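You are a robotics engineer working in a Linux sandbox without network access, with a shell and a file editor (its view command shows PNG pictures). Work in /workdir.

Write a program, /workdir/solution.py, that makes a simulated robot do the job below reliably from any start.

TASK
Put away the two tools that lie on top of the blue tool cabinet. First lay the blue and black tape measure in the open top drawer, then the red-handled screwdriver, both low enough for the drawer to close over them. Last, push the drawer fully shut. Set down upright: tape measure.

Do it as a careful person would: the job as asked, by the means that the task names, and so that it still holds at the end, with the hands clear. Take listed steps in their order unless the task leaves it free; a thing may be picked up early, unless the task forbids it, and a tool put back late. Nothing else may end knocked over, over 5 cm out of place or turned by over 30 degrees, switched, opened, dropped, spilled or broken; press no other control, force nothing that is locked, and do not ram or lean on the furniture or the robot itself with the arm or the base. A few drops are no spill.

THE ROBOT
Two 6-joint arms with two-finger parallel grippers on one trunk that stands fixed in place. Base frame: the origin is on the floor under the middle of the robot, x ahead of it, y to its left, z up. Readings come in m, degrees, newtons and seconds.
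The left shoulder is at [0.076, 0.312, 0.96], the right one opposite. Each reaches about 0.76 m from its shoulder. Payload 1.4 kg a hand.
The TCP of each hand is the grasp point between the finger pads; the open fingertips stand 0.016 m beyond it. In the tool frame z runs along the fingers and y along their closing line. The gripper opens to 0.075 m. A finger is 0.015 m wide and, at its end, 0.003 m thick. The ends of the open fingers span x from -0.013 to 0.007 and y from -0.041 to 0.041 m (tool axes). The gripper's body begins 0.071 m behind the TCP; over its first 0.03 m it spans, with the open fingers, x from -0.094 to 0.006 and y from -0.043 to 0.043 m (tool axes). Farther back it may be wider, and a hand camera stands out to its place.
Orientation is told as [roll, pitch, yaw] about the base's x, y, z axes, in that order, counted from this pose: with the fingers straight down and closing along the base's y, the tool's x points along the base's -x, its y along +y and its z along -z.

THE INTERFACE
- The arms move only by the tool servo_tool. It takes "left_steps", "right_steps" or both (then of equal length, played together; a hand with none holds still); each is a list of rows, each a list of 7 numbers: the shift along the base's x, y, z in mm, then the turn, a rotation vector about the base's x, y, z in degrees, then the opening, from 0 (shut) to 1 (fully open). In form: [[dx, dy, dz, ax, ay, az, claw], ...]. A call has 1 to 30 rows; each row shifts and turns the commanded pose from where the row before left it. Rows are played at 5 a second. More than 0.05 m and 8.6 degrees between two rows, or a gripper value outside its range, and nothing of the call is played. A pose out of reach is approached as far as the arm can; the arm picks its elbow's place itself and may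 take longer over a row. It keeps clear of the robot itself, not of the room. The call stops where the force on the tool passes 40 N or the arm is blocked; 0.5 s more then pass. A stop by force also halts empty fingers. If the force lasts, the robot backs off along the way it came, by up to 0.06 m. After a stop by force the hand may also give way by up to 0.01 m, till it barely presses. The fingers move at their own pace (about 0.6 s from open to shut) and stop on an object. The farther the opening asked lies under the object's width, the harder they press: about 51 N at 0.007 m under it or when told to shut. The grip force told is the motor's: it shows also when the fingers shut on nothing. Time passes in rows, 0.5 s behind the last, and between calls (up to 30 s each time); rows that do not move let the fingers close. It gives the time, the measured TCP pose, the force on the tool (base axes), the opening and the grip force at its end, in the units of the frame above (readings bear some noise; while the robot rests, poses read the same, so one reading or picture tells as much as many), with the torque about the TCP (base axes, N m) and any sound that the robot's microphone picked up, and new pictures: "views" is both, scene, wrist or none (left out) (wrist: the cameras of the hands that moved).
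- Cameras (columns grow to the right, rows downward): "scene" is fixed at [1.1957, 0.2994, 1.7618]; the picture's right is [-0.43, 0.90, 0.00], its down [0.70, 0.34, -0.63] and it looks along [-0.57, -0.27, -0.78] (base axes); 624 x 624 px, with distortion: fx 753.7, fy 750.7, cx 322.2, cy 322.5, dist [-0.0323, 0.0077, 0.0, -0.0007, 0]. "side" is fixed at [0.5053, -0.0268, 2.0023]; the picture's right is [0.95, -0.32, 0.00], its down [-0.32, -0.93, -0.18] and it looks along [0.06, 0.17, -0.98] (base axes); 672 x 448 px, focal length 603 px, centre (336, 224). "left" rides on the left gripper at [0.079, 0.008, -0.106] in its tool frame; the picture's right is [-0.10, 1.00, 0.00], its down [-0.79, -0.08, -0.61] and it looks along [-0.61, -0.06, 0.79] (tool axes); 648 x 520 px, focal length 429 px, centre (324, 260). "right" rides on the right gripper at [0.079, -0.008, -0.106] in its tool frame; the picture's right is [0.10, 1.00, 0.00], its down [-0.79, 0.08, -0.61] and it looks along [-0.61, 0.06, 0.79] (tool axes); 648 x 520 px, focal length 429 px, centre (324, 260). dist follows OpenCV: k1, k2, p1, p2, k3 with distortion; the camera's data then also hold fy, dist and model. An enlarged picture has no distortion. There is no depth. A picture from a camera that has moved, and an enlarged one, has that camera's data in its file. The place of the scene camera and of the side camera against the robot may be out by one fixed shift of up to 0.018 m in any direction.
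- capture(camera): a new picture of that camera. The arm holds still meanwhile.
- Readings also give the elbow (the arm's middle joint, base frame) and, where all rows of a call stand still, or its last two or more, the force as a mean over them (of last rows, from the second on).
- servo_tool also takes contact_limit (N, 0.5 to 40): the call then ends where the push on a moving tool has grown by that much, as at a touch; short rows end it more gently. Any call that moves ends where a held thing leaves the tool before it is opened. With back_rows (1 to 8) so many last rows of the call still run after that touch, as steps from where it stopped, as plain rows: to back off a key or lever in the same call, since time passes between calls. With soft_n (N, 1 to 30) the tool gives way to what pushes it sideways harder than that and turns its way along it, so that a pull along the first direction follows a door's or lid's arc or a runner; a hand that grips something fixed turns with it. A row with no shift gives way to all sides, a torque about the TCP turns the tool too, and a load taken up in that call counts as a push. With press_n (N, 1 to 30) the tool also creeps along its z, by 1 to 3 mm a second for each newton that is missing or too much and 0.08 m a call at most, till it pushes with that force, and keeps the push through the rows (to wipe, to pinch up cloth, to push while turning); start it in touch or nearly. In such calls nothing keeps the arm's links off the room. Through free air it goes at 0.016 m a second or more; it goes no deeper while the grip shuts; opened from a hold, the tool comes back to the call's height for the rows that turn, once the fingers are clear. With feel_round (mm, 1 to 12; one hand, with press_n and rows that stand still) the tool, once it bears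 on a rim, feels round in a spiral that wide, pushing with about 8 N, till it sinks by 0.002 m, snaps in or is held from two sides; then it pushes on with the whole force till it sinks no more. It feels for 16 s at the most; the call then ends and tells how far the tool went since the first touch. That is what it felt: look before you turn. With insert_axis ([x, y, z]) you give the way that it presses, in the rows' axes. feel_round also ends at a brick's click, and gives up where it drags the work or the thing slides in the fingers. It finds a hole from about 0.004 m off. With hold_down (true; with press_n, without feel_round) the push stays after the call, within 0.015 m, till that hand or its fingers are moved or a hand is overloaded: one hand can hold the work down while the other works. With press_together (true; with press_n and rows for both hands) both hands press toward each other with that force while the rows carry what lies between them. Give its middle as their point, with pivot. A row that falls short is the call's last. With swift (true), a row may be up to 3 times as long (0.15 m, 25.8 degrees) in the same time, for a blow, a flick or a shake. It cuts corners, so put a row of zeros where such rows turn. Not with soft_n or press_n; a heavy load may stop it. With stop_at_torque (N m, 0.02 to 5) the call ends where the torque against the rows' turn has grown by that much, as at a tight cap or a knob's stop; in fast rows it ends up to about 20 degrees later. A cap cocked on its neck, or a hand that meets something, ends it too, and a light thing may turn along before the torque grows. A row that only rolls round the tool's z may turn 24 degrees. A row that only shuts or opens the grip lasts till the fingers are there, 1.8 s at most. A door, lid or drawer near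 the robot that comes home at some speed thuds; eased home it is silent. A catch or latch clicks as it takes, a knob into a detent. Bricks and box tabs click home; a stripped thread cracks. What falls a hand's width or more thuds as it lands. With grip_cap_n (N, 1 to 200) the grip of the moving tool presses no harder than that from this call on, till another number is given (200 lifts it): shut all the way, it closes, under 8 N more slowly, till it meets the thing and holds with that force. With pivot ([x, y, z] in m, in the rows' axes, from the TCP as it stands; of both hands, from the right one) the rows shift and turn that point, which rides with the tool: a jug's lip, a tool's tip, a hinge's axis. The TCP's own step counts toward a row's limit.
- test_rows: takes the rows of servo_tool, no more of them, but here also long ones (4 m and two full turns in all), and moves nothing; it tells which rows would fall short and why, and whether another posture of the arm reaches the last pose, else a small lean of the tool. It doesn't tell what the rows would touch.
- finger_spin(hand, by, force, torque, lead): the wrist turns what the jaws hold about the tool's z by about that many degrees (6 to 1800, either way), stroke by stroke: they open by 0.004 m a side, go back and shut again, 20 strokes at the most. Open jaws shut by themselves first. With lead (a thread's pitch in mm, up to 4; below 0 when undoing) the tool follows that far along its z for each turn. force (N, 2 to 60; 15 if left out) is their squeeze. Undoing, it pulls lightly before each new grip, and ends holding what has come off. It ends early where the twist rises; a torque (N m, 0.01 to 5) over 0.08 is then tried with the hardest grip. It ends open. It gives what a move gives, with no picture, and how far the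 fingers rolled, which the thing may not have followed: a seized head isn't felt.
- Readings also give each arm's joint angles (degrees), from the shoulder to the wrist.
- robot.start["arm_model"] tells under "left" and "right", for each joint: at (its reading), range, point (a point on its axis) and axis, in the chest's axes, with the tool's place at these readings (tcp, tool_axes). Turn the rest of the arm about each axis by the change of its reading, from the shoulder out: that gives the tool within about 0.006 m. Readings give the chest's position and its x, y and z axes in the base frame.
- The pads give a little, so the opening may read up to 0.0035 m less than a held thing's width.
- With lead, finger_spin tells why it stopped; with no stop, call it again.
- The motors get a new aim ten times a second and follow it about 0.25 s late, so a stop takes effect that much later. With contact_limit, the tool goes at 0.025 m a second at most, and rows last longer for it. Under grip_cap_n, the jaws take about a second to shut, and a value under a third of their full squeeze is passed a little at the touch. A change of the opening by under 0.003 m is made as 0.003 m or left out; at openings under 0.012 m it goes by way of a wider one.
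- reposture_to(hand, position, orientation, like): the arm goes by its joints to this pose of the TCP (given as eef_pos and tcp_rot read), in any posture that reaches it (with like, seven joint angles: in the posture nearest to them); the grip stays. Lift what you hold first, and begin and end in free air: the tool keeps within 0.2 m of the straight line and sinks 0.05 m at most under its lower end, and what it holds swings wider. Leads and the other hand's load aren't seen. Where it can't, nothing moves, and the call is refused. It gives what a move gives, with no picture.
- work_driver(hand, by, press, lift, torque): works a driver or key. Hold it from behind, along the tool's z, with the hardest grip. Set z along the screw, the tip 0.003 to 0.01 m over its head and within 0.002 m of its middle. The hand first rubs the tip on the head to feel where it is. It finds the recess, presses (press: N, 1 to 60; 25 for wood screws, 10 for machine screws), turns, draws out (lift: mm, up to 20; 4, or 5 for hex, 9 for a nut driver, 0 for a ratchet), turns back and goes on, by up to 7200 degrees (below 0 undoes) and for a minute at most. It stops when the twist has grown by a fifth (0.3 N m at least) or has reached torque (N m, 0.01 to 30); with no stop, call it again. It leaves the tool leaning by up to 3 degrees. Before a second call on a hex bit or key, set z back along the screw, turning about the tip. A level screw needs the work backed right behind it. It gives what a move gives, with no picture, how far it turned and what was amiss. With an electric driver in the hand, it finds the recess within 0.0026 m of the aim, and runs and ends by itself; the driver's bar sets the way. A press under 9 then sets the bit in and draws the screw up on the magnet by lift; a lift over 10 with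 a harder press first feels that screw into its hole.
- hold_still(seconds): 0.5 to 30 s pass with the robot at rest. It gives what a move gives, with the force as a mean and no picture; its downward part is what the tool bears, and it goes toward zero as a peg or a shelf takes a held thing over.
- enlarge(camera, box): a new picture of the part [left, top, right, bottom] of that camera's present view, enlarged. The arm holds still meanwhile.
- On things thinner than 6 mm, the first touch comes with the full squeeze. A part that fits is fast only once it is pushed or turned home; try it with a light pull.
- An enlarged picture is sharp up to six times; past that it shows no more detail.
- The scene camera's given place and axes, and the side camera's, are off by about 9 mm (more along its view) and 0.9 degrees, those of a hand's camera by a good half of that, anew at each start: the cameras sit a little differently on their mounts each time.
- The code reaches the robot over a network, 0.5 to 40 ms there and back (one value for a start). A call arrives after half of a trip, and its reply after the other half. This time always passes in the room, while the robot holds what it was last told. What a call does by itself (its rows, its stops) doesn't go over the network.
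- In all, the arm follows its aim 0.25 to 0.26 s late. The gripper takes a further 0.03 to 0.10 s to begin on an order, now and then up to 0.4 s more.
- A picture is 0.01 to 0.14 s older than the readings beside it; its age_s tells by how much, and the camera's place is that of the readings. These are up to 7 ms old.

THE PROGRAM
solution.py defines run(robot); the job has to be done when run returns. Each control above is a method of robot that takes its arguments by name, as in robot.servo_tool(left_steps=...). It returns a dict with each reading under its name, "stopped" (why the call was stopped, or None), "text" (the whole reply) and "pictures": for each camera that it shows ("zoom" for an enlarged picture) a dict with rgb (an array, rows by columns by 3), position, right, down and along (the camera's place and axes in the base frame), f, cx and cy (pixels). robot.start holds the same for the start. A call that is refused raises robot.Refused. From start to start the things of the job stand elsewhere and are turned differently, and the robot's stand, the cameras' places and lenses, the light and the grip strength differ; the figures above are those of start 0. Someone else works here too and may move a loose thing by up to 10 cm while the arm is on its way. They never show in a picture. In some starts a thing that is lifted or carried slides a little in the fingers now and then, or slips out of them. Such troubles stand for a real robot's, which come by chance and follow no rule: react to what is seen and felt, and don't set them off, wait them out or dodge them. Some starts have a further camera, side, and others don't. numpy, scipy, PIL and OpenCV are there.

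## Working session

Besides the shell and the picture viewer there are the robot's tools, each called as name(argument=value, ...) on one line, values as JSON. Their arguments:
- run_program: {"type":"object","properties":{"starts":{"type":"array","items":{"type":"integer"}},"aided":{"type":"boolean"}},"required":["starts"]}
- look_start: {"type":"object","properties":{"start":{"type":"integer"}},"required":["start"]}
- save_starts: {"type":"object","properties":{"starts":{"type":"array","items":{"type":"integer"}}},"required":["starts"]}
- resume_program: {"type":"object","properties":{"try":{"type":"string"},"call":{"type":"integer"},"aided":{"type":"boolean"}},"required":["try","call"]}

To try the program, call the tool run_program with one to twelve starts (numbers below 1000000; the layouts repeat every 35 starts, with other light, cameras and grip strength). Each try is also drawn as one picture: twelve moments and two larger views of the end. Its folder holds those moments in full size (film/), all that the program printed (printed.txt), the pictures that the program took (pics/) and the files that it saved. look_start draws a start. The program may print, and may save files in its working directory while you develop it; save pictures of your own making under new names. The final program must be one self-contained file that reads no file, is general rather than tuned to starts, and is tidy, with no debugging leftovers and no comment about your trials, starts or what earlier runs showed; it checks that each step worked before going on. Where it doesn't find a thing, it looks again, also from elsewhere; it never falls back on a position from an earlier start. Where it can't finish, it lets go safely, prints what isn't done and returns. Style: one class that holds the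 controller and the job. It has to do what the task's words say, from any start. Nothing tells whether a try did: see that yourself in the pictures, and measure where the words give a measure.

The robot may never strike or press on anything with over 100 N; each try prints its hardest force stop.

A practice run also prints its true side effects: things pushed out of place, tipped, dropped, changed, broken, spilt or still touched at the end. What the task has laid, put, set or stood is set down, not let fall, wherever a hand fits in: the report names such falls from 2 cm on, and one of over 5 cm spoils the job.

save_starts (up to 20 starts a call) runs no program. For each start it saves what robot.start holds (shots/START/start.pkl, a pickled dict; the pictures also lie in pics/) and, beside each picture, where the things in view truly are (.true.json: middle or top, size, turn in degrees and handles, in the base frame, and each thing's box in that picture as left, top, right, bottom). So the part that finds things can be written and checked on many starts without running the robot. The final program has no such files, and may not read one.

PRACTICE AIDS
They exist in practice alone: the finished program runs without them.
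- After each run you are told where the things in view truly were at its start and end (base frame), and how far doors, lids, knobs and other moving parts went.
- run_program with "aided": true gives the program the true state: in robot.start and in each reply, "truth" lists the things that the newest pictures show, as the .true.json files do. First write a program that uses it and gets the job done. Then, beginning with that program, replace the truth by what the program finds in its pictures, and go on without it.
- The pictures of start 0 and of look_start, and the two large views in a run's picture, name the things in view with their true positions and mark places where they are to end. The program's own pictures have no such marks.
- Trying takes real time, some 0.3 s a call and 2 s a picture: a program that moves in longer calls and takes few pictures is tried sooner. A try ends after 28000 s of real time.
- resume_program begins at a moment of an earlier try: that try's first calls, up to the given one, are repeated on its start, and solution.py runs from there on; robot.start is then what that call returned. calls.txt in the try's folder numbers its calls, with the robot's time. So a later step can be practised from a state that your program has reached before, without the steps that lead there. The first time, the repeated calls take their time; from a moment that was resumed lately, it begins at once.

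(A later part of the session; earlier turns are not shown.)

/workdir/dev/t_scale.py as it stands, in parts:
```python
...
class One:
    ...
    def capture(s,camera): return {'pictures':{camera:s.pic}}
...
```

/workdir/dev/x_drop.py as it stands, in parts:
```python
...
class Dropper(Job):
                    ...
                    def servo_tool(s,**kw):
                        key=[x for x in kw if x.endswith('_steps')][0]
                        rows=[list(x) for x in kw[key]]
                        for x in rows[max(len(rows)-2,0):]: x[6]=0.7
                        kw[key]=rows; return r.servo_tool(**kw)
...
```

run_program(starts=[36,40,41,46,47,205])

```text
start 36: the program ran to its end; ended at 178 s after 133 calls; force stops 0; side effects: none; picture: runs/036_start36/film.png
truly, at the start (base frame, m): tape measure middle [0.095, 0.688, 0.993], turned 162.0 degrees; top tool cabinet drawer inside top [0.388, 0.672, 0.852], turned 45.0 degrees; cross screwdriver middle [0.042, 0.883, 0.975], turned 57.0 degrees; top tool cabinet drawer middle [0.452, 0.609, 0.872], slid to 0.3 (shut 0.0, open 0.375); pencil middle [0.393, 0.454, 0.856], turned 45.0 degrees; ruler middle [0.366, 0.59, 0.854], turned 61.0 degrees; hex key middle [0.192, 0.623, 0.855], turned 50.0 degrees
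truly, at the end (base frame, m): cross screwdriver middle [0.318, 0.881, 0.867], turned 14.0 degrees; top tool cabinet drawer middle [0.24, 0.821, 0.872], slid to -0.0 (shut 0.0, open 0.375); ruler middle [0.153, 0.803, 0.854], turned 61.0 degrees; second tool cabinet drawer middle [0.24, 0.821, 0.779], slid to 0.0 (shut 0.0, open 0.375); third tool cabinet drawer middle [0.24, 0.821, 0.685], slid to 0.0 (shut 0.0, open 0.375)
truly, parts that move: top tool cabinet drawer slides from 0 (shut) to 375 (open) mm: 300 at the start, -0 to 300 on the way, -0 at the end; second tool cabinet drawer slides from 0 (shut) to 375 (open) mm: 0 at the start, 0 to 0 on the way, 0 at the end; third tool cabinet drawer slides from 0 (shut) to 375 (open) mm: 0 at the start, 0 to 0 on the way, 0 at the end; fourth tool cabinet drawer slides from 0 (shut) to 375 (open) mm: 0 at the start, 0 to 0 on the way, 0 at the end
Both tools are in the drawer, and it is shut.

start 40: the program ran to its end; ended at 265 s after 224 calls; force stops 0; side effects: none; picture: runs/036_start40/film.png
truly, at the start (base frame, m): tape measure middle [0.54, 0.226, 0.993], turned -118.0 degrees; top tool cabinet drawer inside top [0.602, -0.105, 0.852], turned -45.0 degrees; cross screwdriver middle [0.735, 0.127, 0.975], turned -4.0 degrees; top tool cabinet drawer middle [0.538, -0.169, 0.872], slid to 0.3 (shut 0.0, open 0.375); pencil middle [0.383, -0.11, 0.856], turned -45.0 degrees; ruler middle [0.519, -0.083, 0.854], turned -29.0 degrees
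truly, at the end (base frame, m): tape measure middle [0.671, 0.267, 0.886], turned 134.0 degrees; cross screwdriver middle [0.728, 0.064, 0.865], turned -43.0 degrees; top tool cabinet drawer middle [0.75, 0.043, 0.872], slid to -0.0 (shut 0.0, open 0.375); ruler middle [0.732, 0.128, 0.854], turned -33.0 degrees; second tool cabinet drawer middle [0.75, 0.043, 0.779], slid to 0.0 (shut 0.0, open 0.375)
truly, parts that move: top tool cabinet drawer slides from 0 (shut) to 375 (open) mm: 300 at the start, -0 to 300 on the way, -0 at the end; third tool cabinet drawer slides from 0 (shut) to 375 (open) mm: 0 at the start, 0 to 0 on the way, 0 at the end; fourth tool cabinet drawer slides from 0 (shut) to 375 (open) mm: 0 at the start, 0 to 0 on the way, 0 at the end; second tool cabinet drawer slides from 0 (shut) to 375 (open) mm: 0 at the start, 0 to 0 on the way, 0 at the end
Both tools are in the drawer, and it is shut.

start 41: the program ran to its end; ended at 178 s after 125 calls; force stops 0; side effects: none; picture: runs/036_start41/film.png
truly, at the start (base frame, m): tape measure middle [0.354, 0.578, 0.993], turned 95.0 degrees; top tool cabinet drawer inside top [0.6, 0.351, 0.852], turned 0.0 degrees; cross screwdriver middle [0.46, 0.604, 0.975], turned -59.0 degrees; top tool cabinet drawer middle [0.6, 0.261, 0.872], slid to 0.3 (shut 0.0, open 0.375); hex key middle [0.426, 0.455, 0.855], turned 5.0 degrees; ruler middle [0.526, 0.308, 0.854], turned 16.0 degrees; pencil middle [0.448, 0.193, 0.856], turned 0.0 degrees
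truly, at the end (base frame, m): tape measure middle [0.568, 0.539, 0.886], turned -10.0 degrees; cross screwdriver middle [0.481, 0.644, 0.867], turned -164.0 degrees; top tool cabinet drawer middle [0.6, 0.561, 0.872], slid to -0.0 (shut 0.0, open 0.375); pencil middle [0.448, 0.495, 0.856], turned 0.0 degrees; ruler middle [0.526, 0.61, 0.854], turned 16.0 degrees; second tool cabinet drawer middle [0.6, 0.561, 0.779], slid to 0.0 (shut 0.0, open 0.375); third tool cabinet drawer middle [0.6, 0.561, 0.685], slid to 0.0 (shut 0.0, open 0.375)
truly, parts that move: top tool cabinet drawer slides from 0 (shut) to 375 (open) mm: 300 at the start, -0 to 300 on the way, -0 at the end; second tool cabinet drawer slides from 0 (shut) to 375 (open) mm: 0 at the start, 0 to 0 on the way, 0 at the end; third tool cabinet drawer slides from 0 (shut) to 375 (open) mm: 0 at the start, 0 to 0 on the way, 0 at the end; fourth tool cabinet drawer slides from 0 (shut) to 375 (open) mm: 0 at the start, 0 to 0 on the way, 0 at the end
Both tools are in the drawer, and it is shut.

start 46: the program ran to its end; ended at 382 s after 330 calls; force stops 0; side effects: none; picture: runs/036_start46/film.png
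truly, at the start (base frame, m): tape measure middle [0.809, 0.25, 0.993], turned 119.0 degrees; top tool cabinet drawer inside top [0.672, 0.036, 0.852], turned -45.0 degrees; cross screwdriver middle [0.967, 0.047, 0.975], turned -103.0 degrees; top tool cabinet drawer middle [0.609, -0.027, 0.872], slid to 0.3 (shut 0.0, open 0.375); pencil middle [0.454, 0.032, 0.856], turned -45.0 degrees; ruler middle [0.59, 0.058, 0.854], turned -29.0 degrees
truly, at the end (base frame, m): tape measure middle [0.534, 0.181, 0.886], turned -46.0 degrees; top tool cabinet drawer inside top [0.673, 0.036, 0.852], turned -45.0 degrees; cross screwdriver middle [0.967, 0.047, 0.975], turned -103.0 degrees; top tool cabinet drawer middle [0.609, -0.027, 0.872], slid to 0.2998 (shut 0.0, open 0.375); ruler middle [0.596, 0.052, 0.854], turned -30.0 degrees; pencil middle [0.454, 0.032, 0.856], turned -45.0 degrees
truly, parts that move: top tool cabinet drawer slides from 0 (shut) to 375 (open) mm: 300 at the start, 299.8 to 300 on the way, 299.8 at the end; third tool cabinet drawer slides from 0 (shut) to 375 (open) mm: 0 at the start, 0 to 0 on the way, 0 at the end; fourth tool cabinet drawer slides from 0 (shut) to 375 (open) mm: 0 at the start, 0 to 0 on the way, 0 at the end
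Trying again, as something is in the way of the tape measure.
Trying again, as something is in the way of the tape measure.
Trying again, as something is in the way of the tape measure.
Trying again, as something is in the way of the tape measure.
Trying again, as something is in the way of the tape measure.
Trying again, as something is in the way of the tape measure.
Trying again, as something is in the way of the tape measure.
Stopped, as something is in the way of the tape measure. Not done: put the tape measure away, put the screwdriver away, shut the drawer.

start 47: the program ran to its end; ended at 488 s after 410 calls; force stops 0; side effects: none; picture: runs/036_start47/film.png
truly, at the start (base frame, m): tape measure middle [0.798, 0.334, 0.993], turned -39.0 degrees; top tool cabinet drawer inside top [0.672, 0.036, 0.852], turned -45.0 degrees; cross screwdriver middle [0.899, 0.205, 0.975], turned 7.0 degrees; top tool cabinet drawer middle [0.609, -0.027, 0.872], slid to 0.3 (shut 0.0, open 0.375); pencil middle [0.454, 0.032, 0.856], turned -45.0 degrees; hex key middle [0.623, 0.232, 0.855], turned -40.0 degrees; ruler middle [0.59, 0.058, 0.854], turned -29.0 degrees
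truly, at the end (base frame, m): tape measure middle [0.755, 0.227, 0.886], turned -35.0 degrees; cross screwdriver middle [0.77, 0.34, 0.868], turned -47.0 degrees; top tool cabinet drawer middle [0.821, 0.185, 0.872], slid to -0.0 (shut 0.0, open 0.375); pencil middle [0.667, 0.245, 0.856], turned -45.0 degrees; ruler middle [0.812, 0.273, 0.854], turned -32.0 degrees; second tool cabinet drawer middle [0.821, 0.185, 0.779], slid to 0.0 (shut 0.0, open 0.375); third tool cabinet drawer middle [0.821, 0.185, 0.685], slid to 0.0 (shut 0.0, open 0.375); hex key middle [0.836, 0.445, 0.855], turned -40.0 degrees
truly, parts that move: top tool cabinet drawer slides from 0 (shut) to 375 (open) mm: 300 at the start, -0 to 300 on the way, -0 at the end; second tool cabinet drawer slides from 0 (shut) to 375 (open) mm: 0 at the start, 0 to 0 on the way, 0 at the end; third tool cabinet drawer slides from 0 (shut) to 375 (open) mm: 0 at the start, 0 to 0 on the way, 0 at the end; fourth tool cabinet drawer slides from 0 (shut) to 375 (open) mm: 0 at the start, 0 to 0 on the way, 0 at the end
Both tools are in the drawer, and it is shut.

start 205: the program ran to its end; ended at 325 s after 269 calls; force stops 0; side effects: none; picture: runs/036_start205/film.png
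truly, at the start (base frame, m): tape measure middle [0.61, 0.063, 0.993], turned -67.0 degrees; top tool cabinet drawer inside top [0.672, -0.247, 0.852], turned -45.0 degrees; cross screwdriver middle [0.727, 0.059, 0.975], turned 122.0 degrees; top tool cabinet drawer middle [0.609, -0.31, 0.872], slid to 0.3 (shut 0.0, open 0.375); pencil middle [0.454, -0.251, 0.856], turned -45.0 degrees; ruler middle [0.59, -0.224, 0.854], turned -29.0 degrees; hex key middle [0.623, -0.051, 0.855], turned -40.0 degrees
truly, at the end (base frame, m): tape measure middle [0.743, 0.12, 0.886], turned -47.0 degrees; cross screwdriver middle [0.702, 0.009, 0.86], turned -35.0 degrees; top tool cabinet drawer middle [0.821, -0.098, 0.872], slid to -0.0 (shut 0.0, open 0.375); pencil middle [0.667, -0.037, 0.856], turned -45.0 degrees; ruler middle [0.807, -0.015, 0.854], turned -33.0 degrees; second tool cabinet drawer middle [0.821, -0.098, 0.779], slid to 0.0 (shut 0.0, open 0.375)
truly, parts that move: top tool cabinet drawer slides from 0 (shut) to 375 (open) mm: 300 at the start, -0 to 300.1 on the way, -0 at the end; second tool cabinet drawer slides from 0 (shut) to 375 (open) mm: 0 at the start, 0 to 0 on the way, 0 at the end; third tool cabinet drawer slides from 0 (shut) to 375 (open) mm: 0 at the start, 0 to 0 on the way, 0 at the end; fourth tool cabinet drawer slides from 0 (shut) to 375 (open) mm: 0 at the start, 0 to 0 on the way, 0 at the end
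Both tools are in the drawer, and it is shut.
```

View /workdir/runs/036_start46/film.png

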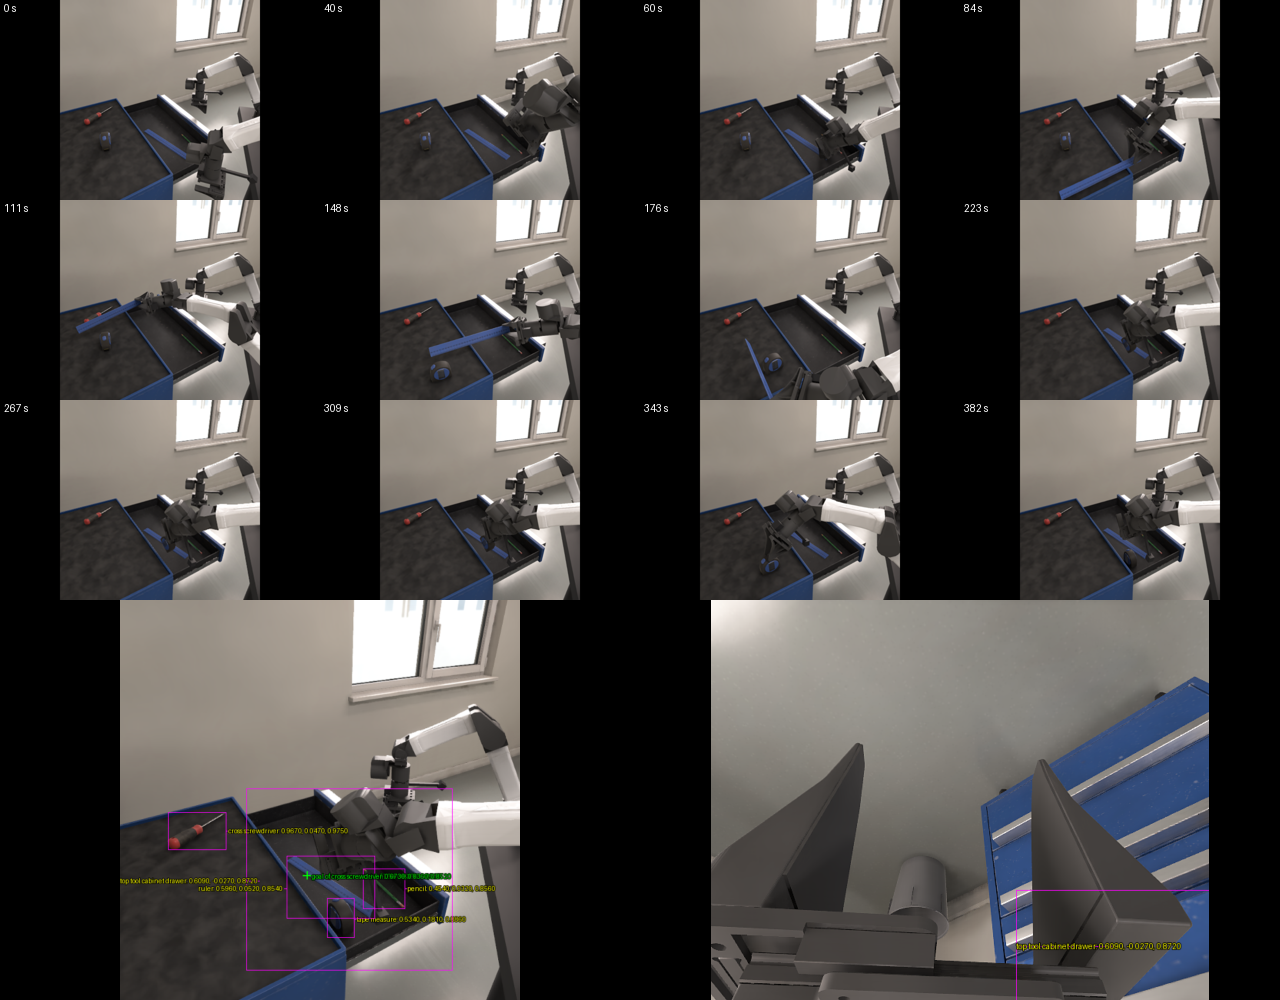

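```bash
cd /workdir && ls runs/036_start46 && wc -l runs/036_start46/calls.txt && cut -c1-220 runs/036_start46/calls.txt | sed -n 1,330p | awk 'NR>100 && NR<200'
```

```text
calls.txt
film
film.png
pics
printed.txt
solution.py
330 runs/036_start46/calls.txt
101 132.8 s capture
102 132.9 s capture
103 136.5 s servo_tool
104 138.6 s servo_tool
105 139.7 s servo_tool
106 145.4 s servo_tool
107 146.6 s servo_tool
108 148.3 s servo_tool
109 148.3 s capture
110 148.4 s capture
111 148.4 s capture
112 157.8 s servo_tool
113 161.6 s servo_tool
114 162.3 s servo_tool
115 162.3 s capture
116 162.3 s capture
117 162.4 s capture
118 165.5 s servo_tool
119 166.3 s servo_tool
120 168.0 s servo_tool
121 169.1 s servo_tool
122 172.3 s servo_tool
123 174.2 s servo_tool
124 175.9 s servo_tool
125 175.9 s capture
126 176.0 s capture
127 176.0 s capture
128 183.9 s servo_tool
129 184.6 s servo_tool
130 184.7 s capture
131 184.7 s capture
132 184.7 s capture
133 186.7 s servo_tool
134 189.4 s servo_tool
135 190.2 s servo_tool
136 191.0 s servo_tool
137 191.7 s servo_tool
138 192.5 s servo_tool
139 193.2 s servo_tool
140 193.9 s servo_tool
141 194.7 s servo_tool
142 195.4 s servo_tool
143 196.1 s servo_tool
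144 197.5 s servo_tool
145 199.2 s servo_tool
146 201.3 s servo_tool
147 201.3 s capture
148 201.4 s capture
149 201.4 s capture
150 202.6 s capture
151 202.7 s capture
152 202.7 s capture
153 205.2 s servo_tool
154 208.8 s servo_tool
155 209.5 s servo_tool
156 209.5 s capture
157 209.6 s capture
158 209.6 s capture
159 211.6 s servo_tool
160 213.7 s servo_tool
161 215.2 s servo_tool
162 216.6 s servo_tool
163 218.1 s servo_tool
164 222.8 s servo_tool
165 223.7 s servo_tool
166 224.4 s servo_tool
167 224.4 s capture
168 224.5 s capture
169 224.5 s capture
170 227.2 s servo_tool
171 229.3 s servo_tool
172 230.1 s servo_tool
173 231.0 s servo_tool
174 231.7 s servo_tool
175 232.5 s servo_tool
176 233.3 s servo_tool
177 234.0 s servo_tool
178 234.8 s servo_tool
179 236.7 s servo_tool
180 238.1 s servo_tool
181 238.8 s servo_tool
182 238.8 s capture
183 238.9 s capture
184 238.9 s capture
185 241.3 s servo_tool
186 243.5 s servo_tool
187 244.2 s servo_tool
188 244.9 s servo_tool
189 245.7 s servo_tool
190 246.4 s servo_tool
191 247.3 s servo_tool
192 248.0 s servo_tool
193 248.8 s servo_tool
194 250.7 s servo_tool
195 252.2 s servo_tool
196 252.9 s servo_tool
197 252.9 s capture
198 252.9 s capture
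199 253.0 s capture
```

```bash
cd /workdir && cp solution.py /tmp/final_v2.py && rm -rf /tmp/parts_v2 && cp -r parts /tmp/parts_v2 && cat dev/build.sh dev/log.py dev/show.py dev/x_resume.py && bash dev/build.sh
```

```text
cd /workdir; cat parts/p*.py dev/log.py "$@" > solution.py; python3 -m py_compile solution.py && rm -rf __pycache__ && echo built
np.set_printoptions(suppress=True,linewidth=250)
_LOG=open('log.txt','w')
def LOG(*a): print(*a,file=_LOG,flush=True)
def EXTRA(s): return '%.0fs '%s['clock']+' '.join(l[:110] for l in s['text'].split('\n') if l.strip() and not l.startswith(('left_','right_','clock','chest','left joints','right joints','stops so far')))[:200]
_TN={'tape measure':'tape measure','screwdriver':'cross screwdriver','ruler':'ruler','pencil':'pencil'}
def _things(s):
    t=s.get('truth')
    if t is None: return {}
    t=t['things'] if isinstance(t,dict) else t
    return {x['name']:x for x in t}
_SEEN={}
_CAP=[0]; _LOOKS=[]
def LOGLOOK(j):
    import pickle,copy
    d={k:v for k,v in j.__dict__.items() if k not in ('robot','state')}
    d['state']={k:v for k,v in j.state.items() if k!='pictures'}
    _LOOKS.append((_CAP[0],copy.deepcopy(d),_things(j.robot.start))); LOG('  looknr',len(_LOOKS)-1); pickle.dump(_LOOKS,open('looks.pkl','wb'))
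def LOGSTATE(j,r):
    _CAP[0]+=1
    j.state['_new']=0
    _SEEN.update(_things(r))
def TRUTH(j,name,pose):
    _SEEN.update(_things(j.state) if j.state.get('_new',1) else {}); j.state['_new']=0
    T0=_things(j.robot.start)
    if not T0 or pose is None: return ''
    d=T0['top tool cabinet drawer inside']; B=inverse(flat([*d['top'][:2],d['yaw']])@shift(0,.081,0))
    t=_SEEN.get(_TN[name])
    if t is None: return '(no truth)'
    c=carry(B,[t['centre']])[0]; yaw=wrap(t['yaw']+place_of(B)[2])
    return 'TRUE %s yaw %.0f tilt %s foot %.4f | err mm %s yaw %.0f'%(c.round(3),yaw,t['tilt'],t['foot_top_z'][0],((pose[:3,3]-c)*1000).round(),wrap(place_of(pose)[2]-yaw,180))
def PREDICT(j,name):
    c,f=on_mat(name,j.things[name]); st,_=strokes(name,c,f,j.axis(),j.stroke[None],50); out=[]
    for mu in (.15,.5):
        cs,fs=pushed(name,c,f,st,mu); m=cs[0,-1]-fs[0,-1]*FOOTPRINT[name][0]; out.append('(%.3f %.3f %.0f)'%(m.real,m.imag,np.degrees(np.angle(fs[0,-1]))))
    return 'predict '+' '.join(out)
_ST=[]
def STROKELOG(j,name,k):
    import pickle
    T0=_things(j.robot.start)
    if not T0: return
    d=T0['top tool cabinet drawer inside']; B=inverse(flat([*d['top'][:2],d['yaw']])@shift(0,.081,0))
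    _SEEN.update(_things(j.state)); tr={}
    for n in (name,RULER):
        t=_SEEN.get(_TN[n]); tr[n]=(carry(B,[t['centre']])[0],wrap(t['yaw']+place_of(B)[2]),t['tilt'],t['foot_top_z'][0])
    if k==0: _ST.append(dict(name=name,stroke=j.stroke,axis=j.axis(),pose=j.things[name],true=[]))
    _ST[-1]['true'].append(tr); pickle.dump(_ST,open('strokes.pkl','wb'))
class Resumed:
    """dev shim: gives a resumed run a start with pictures"""
    def __init__(s,r):
        s.r=r; st=dict(r.hold_still(seconds=.5)); st['pictures']={}; tr=[]
        for c in ('scene','side'):
            try: x=r.capture(camera=c); st['pictures'][c]=x['pictures'][c]; tr+=list(_things(x).values())
            except r.Refused: pass
        if tr: st['truth']=tr
        s.start=st
    def __getattr__(s,k): return getattr(s.r,k)
import sys,glob,re
import numpy as np
# show.py run [level] [from] [to]: compact log
d=sorted(glob.glob('runs/*'))[-1] if sys.argv[1]=='-' else sorted(glob.glob(f'runs/*{sys.argv[1]}'))[-1]
lv=int(sys.argv[2]) if len(sys.argv)>2 else 0; last={}
t0,t1=(float(sys.argv[3]),float(sys.argv[4])) if len(sys.argv)>4 else (0,1e9); now=0
print(d); prev=''
for l in open(d+'/log.txt'):
    l=re.sub(r'stops so far: \d+, the hardest at \d+ N ?','',l); l=re.sub(r'\s+',' ',l.rstrip()).replace('[ ','[').replace(' ]',']').replace('np.float64','').replace('tape measure','tape').replace('screwdriver','sd')
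    l=l.replace('; the commanded pose is now the measured one','').replace('-0. ','0 ').replace('. ',' ').replace('.]',']').replace(' foot ',' f').replace('err mm','e')
    m=re.search(r' (\d+)s\b',l)
    if m and l.startswith((' play',' fingers')): now=int(m.group(1))
    if l.startswith(' play'):
        if lv<2 and not re.search(r'\d+s \S',l): continue
        if lv<2 and 'changed by as much' in l: continue
    if lv<2 and l.startswith((' fingers','calib','look',' sink',' looknr')) and not re.search(r'\d+s \S',l): continue
    if l.startswith('spot'):
        m=re.match(r'spot (\D+) (True|False) \S+ \S+ (\[.*?\]|False)',l); key=m.group(1); ok=m.group(2)
        v=np.array([float(x) for x in m.group(3)[1:-1].split()]) if m.group(3)!='False' else np.zeros(6)
        e=re.search(r'e \[(.*?)\] yaw (\S+)',l); bad=bool(e and ok=='True' and (max(abs(float(x)) for x in e.group(1).split())>7 or abs(float(e.group(2)))>12))
        same=key in last and last[key][0]==ok and (ok=='False' or (np.abs(last[key][1]-v)*(100,100,.07,200,.3,.1)).max()<1) and last[key][2]==bad
        if lv<2 and (same or key=='pencil'): continue
        last[key]=ok,v,bad
        if lv<1 and not bad: l=re.sub(r' TRUE.*\|',' ',l)
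    if lv<1 and l.startswith(('in stroke','at stroke','adjust')): continue
    if lv<1 and l.startswith('inspect'):
        v=np.array([float(x) for x in re.findall(r'\[(.*?)\]',l)[1].split()])
        if np.abs(v).max()<7: continue
    if l==prev: continue
    prev=l
    if t0<=now<=t1: print(('' if l.startswith(' ') else '%d '%now)+l[:260 if lv else 170])
def run(robot):
    if 'scene' in robot.start.get('pictures',{}): return Job(robot).work()
    j=Job(Resumed(robot)); j.ruler_home=flat([-.074,-.124,16],FLOOR+.0015); j.borrowed=True
    j.persist(j.get_ready)
    if j.hand=='right': j.ruler_home=j.ruler_home@turn(Z,180)
    j.fallen[RULER]=shift(0,0,.1)@j.ruler_home; Job.get_ready=lambda s:True
    j.work()
built
```

run_program(starts=[46], aided=true)

```text
start 46: the program ran to its end; ended at 968 s after 793 calls; force stops 0; side effects: none; picture: runs/037_start46/film.png
truly, at the start (base frame, m): tape measure middle [0.809, 0.25, 0.993], turned 119.0 degrees; top tool cabinet drawer inside top [0.672, 0.036, 0.852], turned -45.0 degrees; cross screwdriver middle [0.967, 0.047, 0.975], turned -103.0 degrees; top tool cabinet drawer middle [0.609, -0.027, 0.872], slid to 0.3 (shut 0.0, open 0.375); pencil middle [0.454, 0.032, 0.856], turned -45.0 degrees; ruler middle [0.59, 0.058, 0.854], turned -29.0 degrees
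truly, at the end (base frame, m): tape measure middle [0.724, 0.403, 0.886], turned -47.0 degrees; cross screwdriver middle [0.841, 0.202, 0.86], turned -31.0 degrees; top tool cabinet drawer middle [0.821, 0.185, 0.872], slid to -0.0 (shut 0.0, open 0.375); pencil middle [0.666, 0.244, 0.856], turned -45.0 degrees; ruler middle [0.808, 0.264, 0.854], turned -31.0 degrees; second tool cabinet drawer middle [0.821, 0.185, 0.779], slid to 0.0 (shut 0.0, open 0.375); third tool cabinet drawer middle [0.821, 0.185, 0.685], slid to 0.0 (shut 0.0, open 0.375)
truly, parts that move: top tool cabinet drawer slides from 0 (shut) to 375 (open) mm: 300 at the start, -0 to 300 on the way, -0 at the end; third tool cabinet drawer slides from 0 (shut) to 375 (open) mm: 0 at the start, 0 to 0 on the way, 0 at the end; fourth tool cabinet drawer slides from 0 (shut) to 375 (open) mm: 0 at the start, 0 to 0 on the way, 0 at the end; second tool cabinet drawer slides from 0 (shut) to 375 (open) mm: 0 at the start, 0 to 0 on the way, 0 at the end
Trying again, as there is no room for the ruler in the drawer.
Trying again, as the ruler has slipped out of the fingers.
Both tools are in the drawer, and it is shut.
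```

```bash
cd /workdir && cat > solution.py <<'E'
import numpy as np
from PIL import Image
def run(robot):
    s=robot.start
    print(s['text'][:1500])
    r=robot.capture(camera='scene')
    t=r['truth']; t=t['things'] if isinstance(t,dict) else t
    for x in t:
        if x['name'] in('tape measure','ruler'): print(x)
    r=robot.enlarge(camera='scene',box=[250,250,560,560]); Image.fromarray(r['pictures']['zoom']['rgb']).save('z_scene.png')
    r=robot.capture(camera='left'); Image.fromarray(r['pictures']['left']['rgb']).save('z_left.png')
    for i in range(12):
        r=robot.servo_tool(left_steps=[[0,0,-5,0,0,0,0]],contact_limit=30)
        print(i,r['left_eef_pos'],r['left_tcp_rot'],r['left_force'],r['left_joint angles'],r['stopped'])
E
```

```text
(no output)
```

resume_program(try="036_start46", call=178, aided=true)

```text
start 46: the program ran to its end; ended at 244 s after 15 calls; force stops 0; side effects: tape measure tipped; tape measure is still touched; cabinet drawer6 is still touched; picture: runs/038_start46/film.png
truly, at the start (base frame, m): tape measure middle [0.809, 0.25, 0.993], turned 119.0 degrees; top tool cabinet drawer inside top [0.672, 0.036, 0.852], turned -45.0 degrees; cross screwdriver middle [0.967, 0.047, 0.975], turned -103.0 degrees; top tool cabinet drawer middle [0.609, -0.027, 0.872], slid to 0.3 (shut 0.0, open 0.375); pencil middle [0.454, 0.032, 0.856], turned -45.0 degrees; ruler middle [0.59, 0.058, 0.854], turned -29.0 degrees
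truly, at the end (base frame, m): tape measure middle [0.583, 0.145, 0.9], turned -54.0 degrees; top tool cabinet drawer inside top [0.673, 0.036, 0.852], turned -45.0 degrees; cross screwdriver middle [0.967, 0.047, 0.975], turned -103.0 degrees; top tool cabinet drawer middle [0.609, -0.027, 0.872], slid to 0.2999 (shut 0.0, open 0.375); hex key middle [0.623, 0.232, 0.855], turned -40.0 degrees; ruler middle [0.596, 0.052, 0.854], turned -30.0 degrees; pencil middle [0.454, 0.032, 0.856], turned -45.0 degrees; third tool cabinet drawer middle [0.821, 0.185, 0.685], slid to 0.0 (shut 0.0, open 0.375); fourth tool cabinet drawer middle [0.821, 0.185, 0.592], slid to 0.0 (shut 0.0, open 0.375)
truly, parts that move: top tool cabinet drawer slides from 0 (shut) to 375 (open) mm: 300 at the start, 299.9 to 300 on the way, 299.9 at the end; second tool cabinet drawer slides from 0 (shut) to 375 (open) mm: 0 at the start, 0 to 0 on the way, 0 at the end; third tool cabinet drawer slides from 0 (shut) to 375 (open) mm: 0 at the start, 0 to 0 on the way, 0 at the end; fourth tool cabinet drawer slides from 0 (shut) to 375 (open) mm: 0 at the start, 0 to 0 on the way, 0 at the end
clock: 234.8
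left_eef_pos: [0.5242, 0.172, 0.9459]
left_tcp_rot: [-0.1, -60.3, -43.0]
left_force: [0.6, 0.0, 4.7]
left_moment: [-0.02, 0.23, 0.06]
left_finger_gap: 0.0313
left_finger_force: 54.7
left_joint angles: [6.7, 14.9, 0.0, 113.7, -3.3, 59.0, -20.0]
left_elbow: [0.147, 0.29, 1.2151]
right_eef_pos: [0.3985, -0.2991, 0.8842]
right_tcp_rot: [-0.3, -0.4, 0.5]
right_force: [0.2, -0.2, -0.9]
right_moment: [-0.01, 0.04, 0.02]
right_finger_gap: 0.0751
right_finger_force: 0.0
right_joint angles: [0.3, 26.8, 0.0, 93.2, 59.6, 90.3, -0.2]
right_elbow: [0.199, -0.299, 1.196]
left joints allow a turn about the tool's z of: [100.0, -140.0]
chest position: [-0.0001, -0.0, 0.9599]
chest axes: [[1.0, 0.0, 0.0001], [0.0, 1.0, 0.0], [-0.0001, 0.0, 1.0]]
{'name': 'tape measure', 'centre': [0.548, 0.157, 0.898], 'size': [0.072, 0.032, 0.067], 'yaw': -46.0, 'tilt': 37, 'foot_top_z': [0.849, 0.947]}
{'name': 'ruler', 'centre': [0.596, 0.052, 0.854], 'size': [0.312, 0.034, 0.003], 'yaw': -30.0, 'tilt': 0, 'foot_top_z': [0.852, 0.855]}
0 [0.5275, 0.1702, 0.9455] [0.8, -61.1, -44.0] [-2.5, 0.6, 7.1] [6.8, 15.4, 0.0, 113.8, -4.8, 58.9, -20.0] None
1 [0.5291, 0.1694, 0.9452] [1.7, -61.7, -44.9] [-1.6, 0.6, 7.2] [6.9, 15.6, 0.0, 114.1, -6.1, 58.8, -19.9] None
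2 [0.5324, 0.1686, 0.9446] [3.1, -62.8, -46.4] [-0.4, 0.4, 7.8] [6.8, 16.1, 0.0, 114.7, -8.4, 58.5, -20.0] None
3 [0.5346, 0.1674, 0.9444] [4.2, -63.5, -47.5] [0.3, 0.9, 7.7] [6.9, 16.4, 0.0, 114.9, -9.9, 58.3, -19.9] None
4 [0.5363, 0.1667, 0.9439] [5.3, -64.3, -48.7] [-4.2, 2.0, 9.1] [6.9, 16.7, 0.0, 115.4, -11.6, 58.1, -19.9] None
5 [0.5392, 0.1662, 0.9433] [6.7, -65.1, -50.1] [-5.1, 1.5, 9.4] [6.8, 17.2, 0.0, 115.7, -13.4, 57.8, -19.9] None
6 [0.5418, 0.1654, 0.9429] [8.4, -65.9, -51.8] [-0.9, -0.3, 9.7] [6.9, 17.7, 0.0, 116.1, -15.3, 57.7, -19.9] None
7 [0.5438, 0.1646, 0.9423] [9.7, -66.6, -53.1] [-3.6, 0.7, 9.8] [6.9, 18.1, 0.0, 116.4, -16.8, 57.6, -19.9] None
8 [0.5467, 0.1636, 0.9417] [11.4, -67.3, -54.9] [-4.0, 1.5, 10.7] [6.9, 18.6, 0.0, 116.6, -18.6, 57.3, -19.9] None
9 [0.5488, 0.1637, 0.9414] [13.2, -68.0, -56.5] [-1.8, 0.7, 11.3] [6.8, 19.1, 0.0, 116.9, -20.3, 57.2, -19.9] None
10 [0.5512, 0.1637, 0.9407] [14.7, -68.5, -58.0] [-3.9, 1.4, 12.1] [6.7, 19.5, 0.0, 117.1, -21.7, 57.1, -19.9] None
11 [0.5511, 0.1633, 0.9402] [15.2, -68.7, -58.4] [-4.4, 1.4, 14.6] [6.8, 19.6, 0.0, 117.4, -22.3, 57.1, -19.8] None
```

```bash
cd /workdir && python3 dev/show.py 037_start46 0 | cut -c1-150 | head -150
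```

```text
runs/037_start46
0 cabinet 0.3010000000000002 [(0.91), (0.95)]
41 spot ruler True 6978 0.65 [-0.071 -0.122 15.669 0.852 0 -0]  e [2 2 -0] yaw -0
41 spot tape True 432 0.6 [-0.058 0.165 161.695 0.96 0 0]  e [-4 -2 0] yaw -2
41 spot sd True 1886 0.82 [0.196 0.136 -58.204 0.96 0 0]  e [-5 1 1] yaw -0
41 stow tape True False -inf
58 touch 0.0009 lag 0.0131 [5.2 0.6 0.9]
59 picked ruler TRUE [-0.072 -0.122 0.855] yaw 16 tilt 0 f0.8520 | e [11 0 6] yaw -1
63 inspect 7004 [-0.07 0.57] [-0.1 0.9 -0.8 13.4 1.2 1] TRUE [-0.081 -0.126 1.005] yaw 15 tilt 3 f0.9960 | e [3 -1 -8] yaw 1
63 stow tape True False -inf
70 inspect 7576 [0.37 0.68] [1 2.3 -0.8 2.1 -0.5 -10.5] TRUE [-0.286 0.095 1.04] yaw 89 tilt 4 f1.0290 | e [-4 -5 -2] yaw 1
80 touch -0.0013 lag 0.01 [6.1 4.8 -1.3]
85 spot ruler True 7127 0.64 [-0.282 0.089 90.924 0.96 1.6 -0]  e [1 -5 -2] yaw 1
96 picked ruler TRUE [-0.279 0.095 0.968] yaw 92 tilt 2 f0.9600 | e [-2 -1 -1] yaw -1
99 stow tape True False -inf
99 stroke [58.883 0.038 25.518 0.15 4.471 3.619 12.043] [-0.026] predict (-0.142 0.138 77) (-0.151 0.126 92)
107 inspect 5427 [0.19 0.67] [-1.2 -0.2 -0.5 -7.9 1 1.1] TRUE [0.015 0.065 1.063] yaw 101 tilt 77 f1.0350 | e [-4 -1 -1] yaw -0
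107 stroke [58.496 0.083 14.922 0.15 -26.191 3.958 11.952] [-0.012] predict (-0.183 0.163 74) (-0.186 0.154 72)
112 stroke [58.629 0.082 13.893 0.15 -28.59 3.582 12.532] [-0.007] predict (-0.184 0.163 71) (-0.187 0.157 70)
132 spot tape True 811 0.68 [-0.184 0.168 77.119 0.96 0 0]  e [-4 0 1] yaw 2
132 stow tape True False -inf
132 stroke [26.695 0.038 29.521 0.107 20.116 3 16.191] [0.033] predict (-0.261 0.160 67) (-0.261 0.155 73)
137 stroke [29.542 0.039 29.929 0.109 21.316 3 14.56] [0.032] predict (-0.261 0.155 70) (-0.261 0.151 75)
151 spot tape True 835 0.71 [-0.251 0.159 99.879 0.96 0 0]  e [-5 -1 1] yaw 3
151 stow tape True False 0.25
151 stroke [-36.727 0.028 -8.433 0.11 29.661 3.98 12.308] [0.032] predict (-0.243 0.093 76) (-0.230 0.089 74)
165 inspect 339 [-0.23 0.3] [-0.5 -0.3 0.7 3.8 2.5 -7.2] TRUE [-0.384 0.174 1.062] yaw 15 tilt 74 f1.0310 | e [-10 -2 12] yaw 1
165 stroke [-34.489 0.026 -18.315 0.116 25.008 3.774 21.31] [0.042] predict (-0.236 0.095 83) (-0.220 0.093 50)
180 spot tape True 974 0.81 [-0.227 0.097 84.88 0.96 0 -0]  e [-4 -1 0] yaw -0
180 stow tape True False 1.61
201 touch 0.0006 lag 0.0125 [8.3 5 0.6]
207 spot ruler True 6755 0.68 [-0.058 -0.121 14.637 0.852 0 -0]  e [2 2 -1] yaw -0
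207 stow tape True False 1.61
221 picked tape TRUE [-0.226 0.098 0.993] yaw 87 tilt 0 f0.9600 | e [-2 2 2] yaw 3
225 berth 14.43 [-0.225 -0.074 0] pivot 0.0
 level True
231 berth 15.03 [-0.225 -0.089 0] pivot 0.0
244 touch 0.0001 lag 0.0086 [1.5 1.6 0.1]
250 spot tape True 565 0.72 [-0.218 -0.083 2.816 0.852 0 -0]  e [4 3 -0] yaw 5
250 stow tape False True 2.34
250 stow sd True False -inf
269 touch 0.0014 lag 0.0101 [2.6 0.9 1.4]
271 picked ruler TRUE [-0.059 -0.123 0.854] yaw 15 tilt 0 f0.8520 | e [7 0 2] yaw -0
274 inspect 7207 [0.14 0.69] [-0.1 0.1 -0.2 8.3 2.4 1.9] TRUE [-0.064 -0.125 1.013] yaw 15 tilt 1 f1.0080 | e [2 1 -5] yaw -0
274 stow sd True False -inf
291 touch -0.002 lag 0.0093 [4.9 2.2 -2]
296 spot ruler True 7266 0.66 [-0.258 0.08 70.867 0.96 1.6 -0]  e [1 -1 -2] yaw 1
307 picked ruler TRUE [-0.257 0.08 0.968] yaw 71 tilt 3 f0.9600 | e [1 -2 -1] yaw -1
309 stow sd True False -inf
309 stroke [18.436 0.02 0.603 0.149 18.994 5.568 2.932] [-0.545] predict (0.165 0.145 -94) (0.172 0.168 -56)
319 stroke [19.136 0.018 0.118 0.15 17.883 5.557 3.736] [-0.53] predict (0.178 0.163 -13) (0.171 0.170 -56)
336 stow sd True False -inf
336 stroke [16.043 0.034 8.506 0.15 24.288 4.653 0.189] [-0.485] predict (0.170 0.154 -13) (0.173 0.161 -42)
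341 stroke [16.38 0.03 5.963 0.15 26.265 5.204 9.662] [-0.47] predict (0.174 0.161 -5) (0.174 0.161 -36)
360 stow sd True False -inf
360 stroke [19.541 0.027 4.68 0.15 24.155 5.308 8.266] [-0.495] predict (0.161 0.144 -90) (0.170 0.167 -46)
366 inspect 5000 [0.48 0.73] [0.3 -0.4 0.8 3.4 -0.9 -7.5] TRUE [0.206 -0.039 1.037] yaw 50 tilt 83 f1.0070 | e [-6 3 3] yaw 1
366 stroke [23.706 -0.001 -10.244 0.15 19.903 4.183 3.114] [-0.495] predict (0.170 0.157 -18) (0.138 0.189 -39)
385 spot sd True 1306 0.87 [0.186 0.139 -51.453 0.96 0 -0]  e [-3 3 1] yaw 4
385 stow sd True False -inf
385 stroke [22.533 0.01 -4.736 0.15 21.031 3.811 3.085] [-0.47] predict (0.171 0.168 2) (0.141 0.186 -40)
390 stroke [24.283 0.003 -8.504 0.15 19.511 3.909 2.941] [-0.452] predict (0.169 0.165 -2) (0.133 0.189 -36)
405 stow sd True False -inf
405 stroke [13.64 0.019 -21.727 0.13 18.715 5.33 6.282] [-0.418] predict (0.118 0.197 -16) (0.118 0.197 -16)
411 stroke [10.627 0.023 -19.012 0.135 20.725 4.876 12.516] [-0.407] predict (0.116 0.200 -18) (0.116 0.200 -18)
426 stow sd True False -inf
426 stroke [3.93 0.045 -9.664 0.136 28.23 3.878 8.46] [-0.428] predict (0.119 0.200 -14) (0.118 0.199 -16)
431 stroke [9.619 0.029 -20.586 0.137 20.312 4.151 11.561] [-0.405] predict (0.125 0.198 -2) (0.119 0.196 -13)
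436 stroke [9.095 0.028 -22.08 0.139 20.754 4.179 11.275] [-0.4] predict (0.131 0.196 1) (0.122 0.195 -11)
450 stow sd True False -inf
474 touch -0.0023 lag 0.0093 [2.2 2.1 -2.3]
479 spot ruler True 5995 0.72 [-0.236 0.041 -1.552 0.96 1.6 0]  e [-1 1 -2] yaw 0
491 picked ruler TRUE [-0.235 0.043 0.968] yaw -3 tilt 2 f0.9600 | e [0 0 -3] yaw 1
493 stow sd True False -inf
493 stroke [14.266 0.017 -13.421 0.135 13.575 4.724 17.835] [-0.456] predict (0.104 0.214 -30) (0.104 0.214 -30)
506 inspect 5541 [0.17 0.54] [-0.8 5 -0.6 -10 2.9 -1.9] TRUE [0.176 -0.044 1.033] yaw 42 tilt 73 f1.0000 | e [4 4 -1] yaw -1
506 stroke [8.775 0.031 -13.078 0.15 22.434 5.456 12.472] [-0.413] predict (0.103 0.211 -19) (0.103 0.211 -19)
523 stow sd True False -inf
523 stroke [5.054 0.036 -9.255 0.15 28.387 4.804 9.072] [-0.429] predict (0.102 0.211 -19) (0.102 0.211 -19)
528 inspect 3745 [0.64 0.76] [-0.3 0.9 0.5 -1.7 1.7 7.8] TRUE [0.159 -0.031 1.034] yaw 36 tilt 82 f1.0040 | e [6 3 -3] yaw -1
528 stroke [6.077 0.037 -10.485 0.15 27.595 4.896 12.26] [-0.401] predict (0.103 0.210 -18) (0.103 0.210 -18)
546 inspect 4069 [0.51 0.73] [-0.6 -0.5 1.5 7 1.4 -3] TRUE [0.149 0.041 1.038] yaw 62 tilt 79 f1.0090 | e [1 1 -5] yaw -0
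546 stow sd True False -inf
546 stroke [24.807 0.001 -14.705 0.136 11.756 5.464 7.483] [-0.429] predict (0.160 0.142 -104) (0.108 0.207 -35)
551 stroke [9.187 0.03 -13.274 0.149 23.272 5.056 13.805] [-0.397] predict (0.101 0.210 -18) (0.101 0.210 -18)
556 stroke [8.236 0.033 -10.761 0.146 26.366 4.897 12.072] [-0.394] predict (0.103 0.210 -21) (0.103 0.210 -21)
571 spot sd True 1363 0.88 [0.117 0.206 -27.639 0.956 0.239 0]  e [-2 1 -3] yaw 1
571 stow sd True False -inf
571 stroke [-26.025 0.036 11.163 0.142 8.418 6.295 13.397] [-0.248] predict (0.118 0.142 11) (0.120 0.142 9)
585 stroke [-23.385 0.043 14.4 0.15 7.074 8.278 12.043] [-0.231] predict (0.123 0.139 15) (0.119 0.139 14)
604 spot sd True 894 0.93 [0.118 0.156 19.024 0.96 0 -0]  e [-2 1 0] yaw 2
604 stow sd True False -inf
604 stroke [37.448 0.013 -4.029 0.15 -5.597 5.729 15.594] [-0.152] predict (0.013 0.198 54) (0.014 0.200 55)
618 stroke [39.895 0.011 -5.888 0.15 -8.445 6.115 14.603] [-0.14] predict (0.012 0.198 57) (0.013 0.201 58)
635 spot sd True 1249 0.84 [0.048 0.192 -19.448 0.956 0.816 -0]  e [-6 0 -2] yaw 1
635 stow sd True False -inf
635 stroke [16.166 -0.006 -18.836 0.137 10.513 7.343 19.936] [-0.141] predict (-0.005 0.247 55) (-0.006 0.250 60)
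640 stroke [30.441 0.023 -14.888 0.15 21.218 3 11.87] [-0.134] predict (-0.051 0.215 8) (-0.051 0.215 9)
646 stroke [31.557 0.021 -15.624 0.15 20.011 3.067 12.253] [-0.122] predict (-0.053 0.215 8) (-0.053 0.215 9)
663 stow sd True False -inf
663 stroke [23.336 0.042 -4.846 0.15 30 3 17.797] [-0.142] predict (-0.054 0.215 6) (-0.054 0.215 6)
668 stroke [23.815 0.04 -8.561 0.15 27.095 3 17.346] [-0.13] predict (-0.049 0.215 9) (-0.049 0.215 9)
685 stow sd True False -inf
685 stroke [30.324 0.025 -12.329 0.15 22.213 3 16.931] [-0.129] predict (-0.058 0.216 6) (-0.058 0.216 6)
690 stroke [30.144 0.025 -13.962 0.15 20.415 3 22.816] [-0.123] predict (-0.055 0.218 6) (-0.055 0.217 7)
706 stow sd True False -inf
706 stroke [31.012 0.023 -13.975 0.15 20.609 3 19.976] [-0.135] predict (-0.055 0.215 8) (-0.055 0.215 8)
712 stroke [31.123 0.02 -17.314 0.15 19.247 3 22.573] [-0.126] predict (-0.053 0.216 8) (-0.053 0.216 8)
730 spot sd True 1071 0.71 [0.004 0.205 -10.363 0.96 0 -0]  e [-4 -2 1] yaw -0
730 stow sd True False -inf
730 stroke [-47.14 0.05 24.866 0.15 9.989 7.646 11.514] [-0.096] predict (-0.032 0.100 -8) (-0.052 0.108 1)
747 inspect 1731 [0.06 0.43] [2 0.9 -0.3 -2.5 -1.2 -8.3] TRUE [-0.113 0.261 1.031] yaw -6 tilt 68 f0.9920 | e [-3 -4 9] yaw 1
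747 stroke [-47.023 0.05 25.654 0.15 12.83 7.578 11.824] [-0.09] predict (-0.033 0.103 -11) (-0.052 0.111 -4)
766 spot sd True 1390 0.7 [-0.01 0.141 56.362 0.96 0 0]  e [-3 0 7] yaw 2
766 stow sd True False -2.33
766 stroke [31.235 0.029 15.134 0.15 14.433 5.809 22.341] [-0.006] predict (-0.138 0.159 72) (-0.139 0.153 74)
781 inspect 6637 [0.51 0.76] [-1.8 0.3 0.8 -2.1 0.6 9.2] TRUE [-0.021 0.004 1.033] yaw 68 tilt 76 f0.9970 | e [-2 1 -3] yaw 0
781 stroke [33.869 0.026 11.815 0.15 11.833 5.763 21.932] [0.006] predict (-0.141 0.156 74) (-0.141 0.154 74)
798 spot sd True 1389 0.77 [-0.107 0.153 45.253 0.96 0 0]  e [-5 0 7] yaw 1
798 stow sd True False -1.15
798 berth -0.1 [-0.075 -0.119 20] pivot 8.0
806 spot sd True 1424 0.81 [-0.107 0.153 45.208 0.96 0 0] TRUE [-0.102 0.152 0.968] yaw 44 tilt 173 f0.9400 | e [-5 0 8] yaw 1
806 SETBACK there is no room for the ruler in the drawer
806 stow sd True False -1.16
816 inspect 7977 [0.16 0.5] [-0.2 0.6 0.2 11.1 -1.6 -7.1] TRUE [-0.267 0.095 1.049] yaw 89 tilt 10 f1.0400 | e [-2 -5 -9] yaw 1
829 touch -0.0081 lag 0.0123 [4.2 2.2 -8.1]
833 spot ruler True 5750 0.7 [-0.268 0.085 89.99 0.96 1.6 -0]  e [-1 -5 -2] yaw 1
839 spot sd True 1996 0.64 [-0.106 0.152 46.003 0.96 0 -0]  e [-4 0 7] yaw 2
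846 picked ruler TRUE [-0.266 0.092 0.969] yaw 90 tilt 2 f0.9610 | e [-2 -5 -0] yaw 0
 play 2 tcp [-0.2671 -0.0577 1.0294] err [0.2 0.3 0.3] F [-1.8, 0.6, -1.2] gap 0.0 848s stopped in row 2 (left hand): the held thing left the tool
848 SETBACK the ruler has slipped out of the fingers
848 spot ruler True 4984 0.55 [-0.267 0.097 -89.259 0.96 0 0] TRUE [-0.266 0.084 0.968] yaw 90 tilt 2 f0.9600 | e [-1 12 -7] yaw 1
848 stow sd True False -1.62
848 spot ruler True 5439 0.6 [-0.266 0.079 90.522 0.96 0 0]  e [0 -5 -7] yaw 1
865 picked ruler TRUE [-0.265 0.085 0.968] yaw 91 tilt 2 f0.9600 | e [0 -5 -4] yaw -1
867 inspect 6833 [0.14 0.7] [0 8.8 -0.4 -9.9 -0.7 -8.6] TRUE [-0.264 0.083 1.011] yaw 91 tilt 8 f0.9890 | e [-1 -4 -1] yaw -1
867 spot sd True 1987 0.64 [-0.106 0.152 46.015 0.96 0 -0] TRUE [-0.102 0.152 0.968] yaw 44 tilt 173 f0.9400 | e [-4 0 8] yaw 2
867 stow sd True False -0.98
874 inspect 6283 [0.15 0.57] [-0.8 -2.8 -1.6 1.9 1.5 11.3] TRUE [-0.066 -0.12 1.039] yaw 13 tilt 1 f1.0350 | e [2 0 -4] yaw 1
885 touch 0.0006 lag 0.0106 [5.7 1 0.6]
891 spot ruler True 6950 0.69 [-0.063 -0.123 14.555 0.852 0 -0]  e [2 1 -1] yaw 1
891 stow sd True False -1.16
899 spot sd True 2039 0.61 [-0.107 0.153 45.237 0.96 0 -0]  e [-5 0 7] yaw 1
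910 picked sd TRUE [-0.112 0.161 0.969] yaw 52 tilt 169 f0.9380 | e [-12 5 9] yaw 8
913 berth 2.8 [-0.015 -0.149 20] pivot 10.0
 level True
919 berth 3.4 [-0.015 -0.149 20] pivot 10.0
931 touch 0.0135 lag 0.0184 [11.7 2.9 13.5]
936 spot sd True 1365 0.59 [0.001 -0.143 13.589 0.852 0 0]  e [-1 1 7] yaw -0
936 stow sd False True 0.84
```

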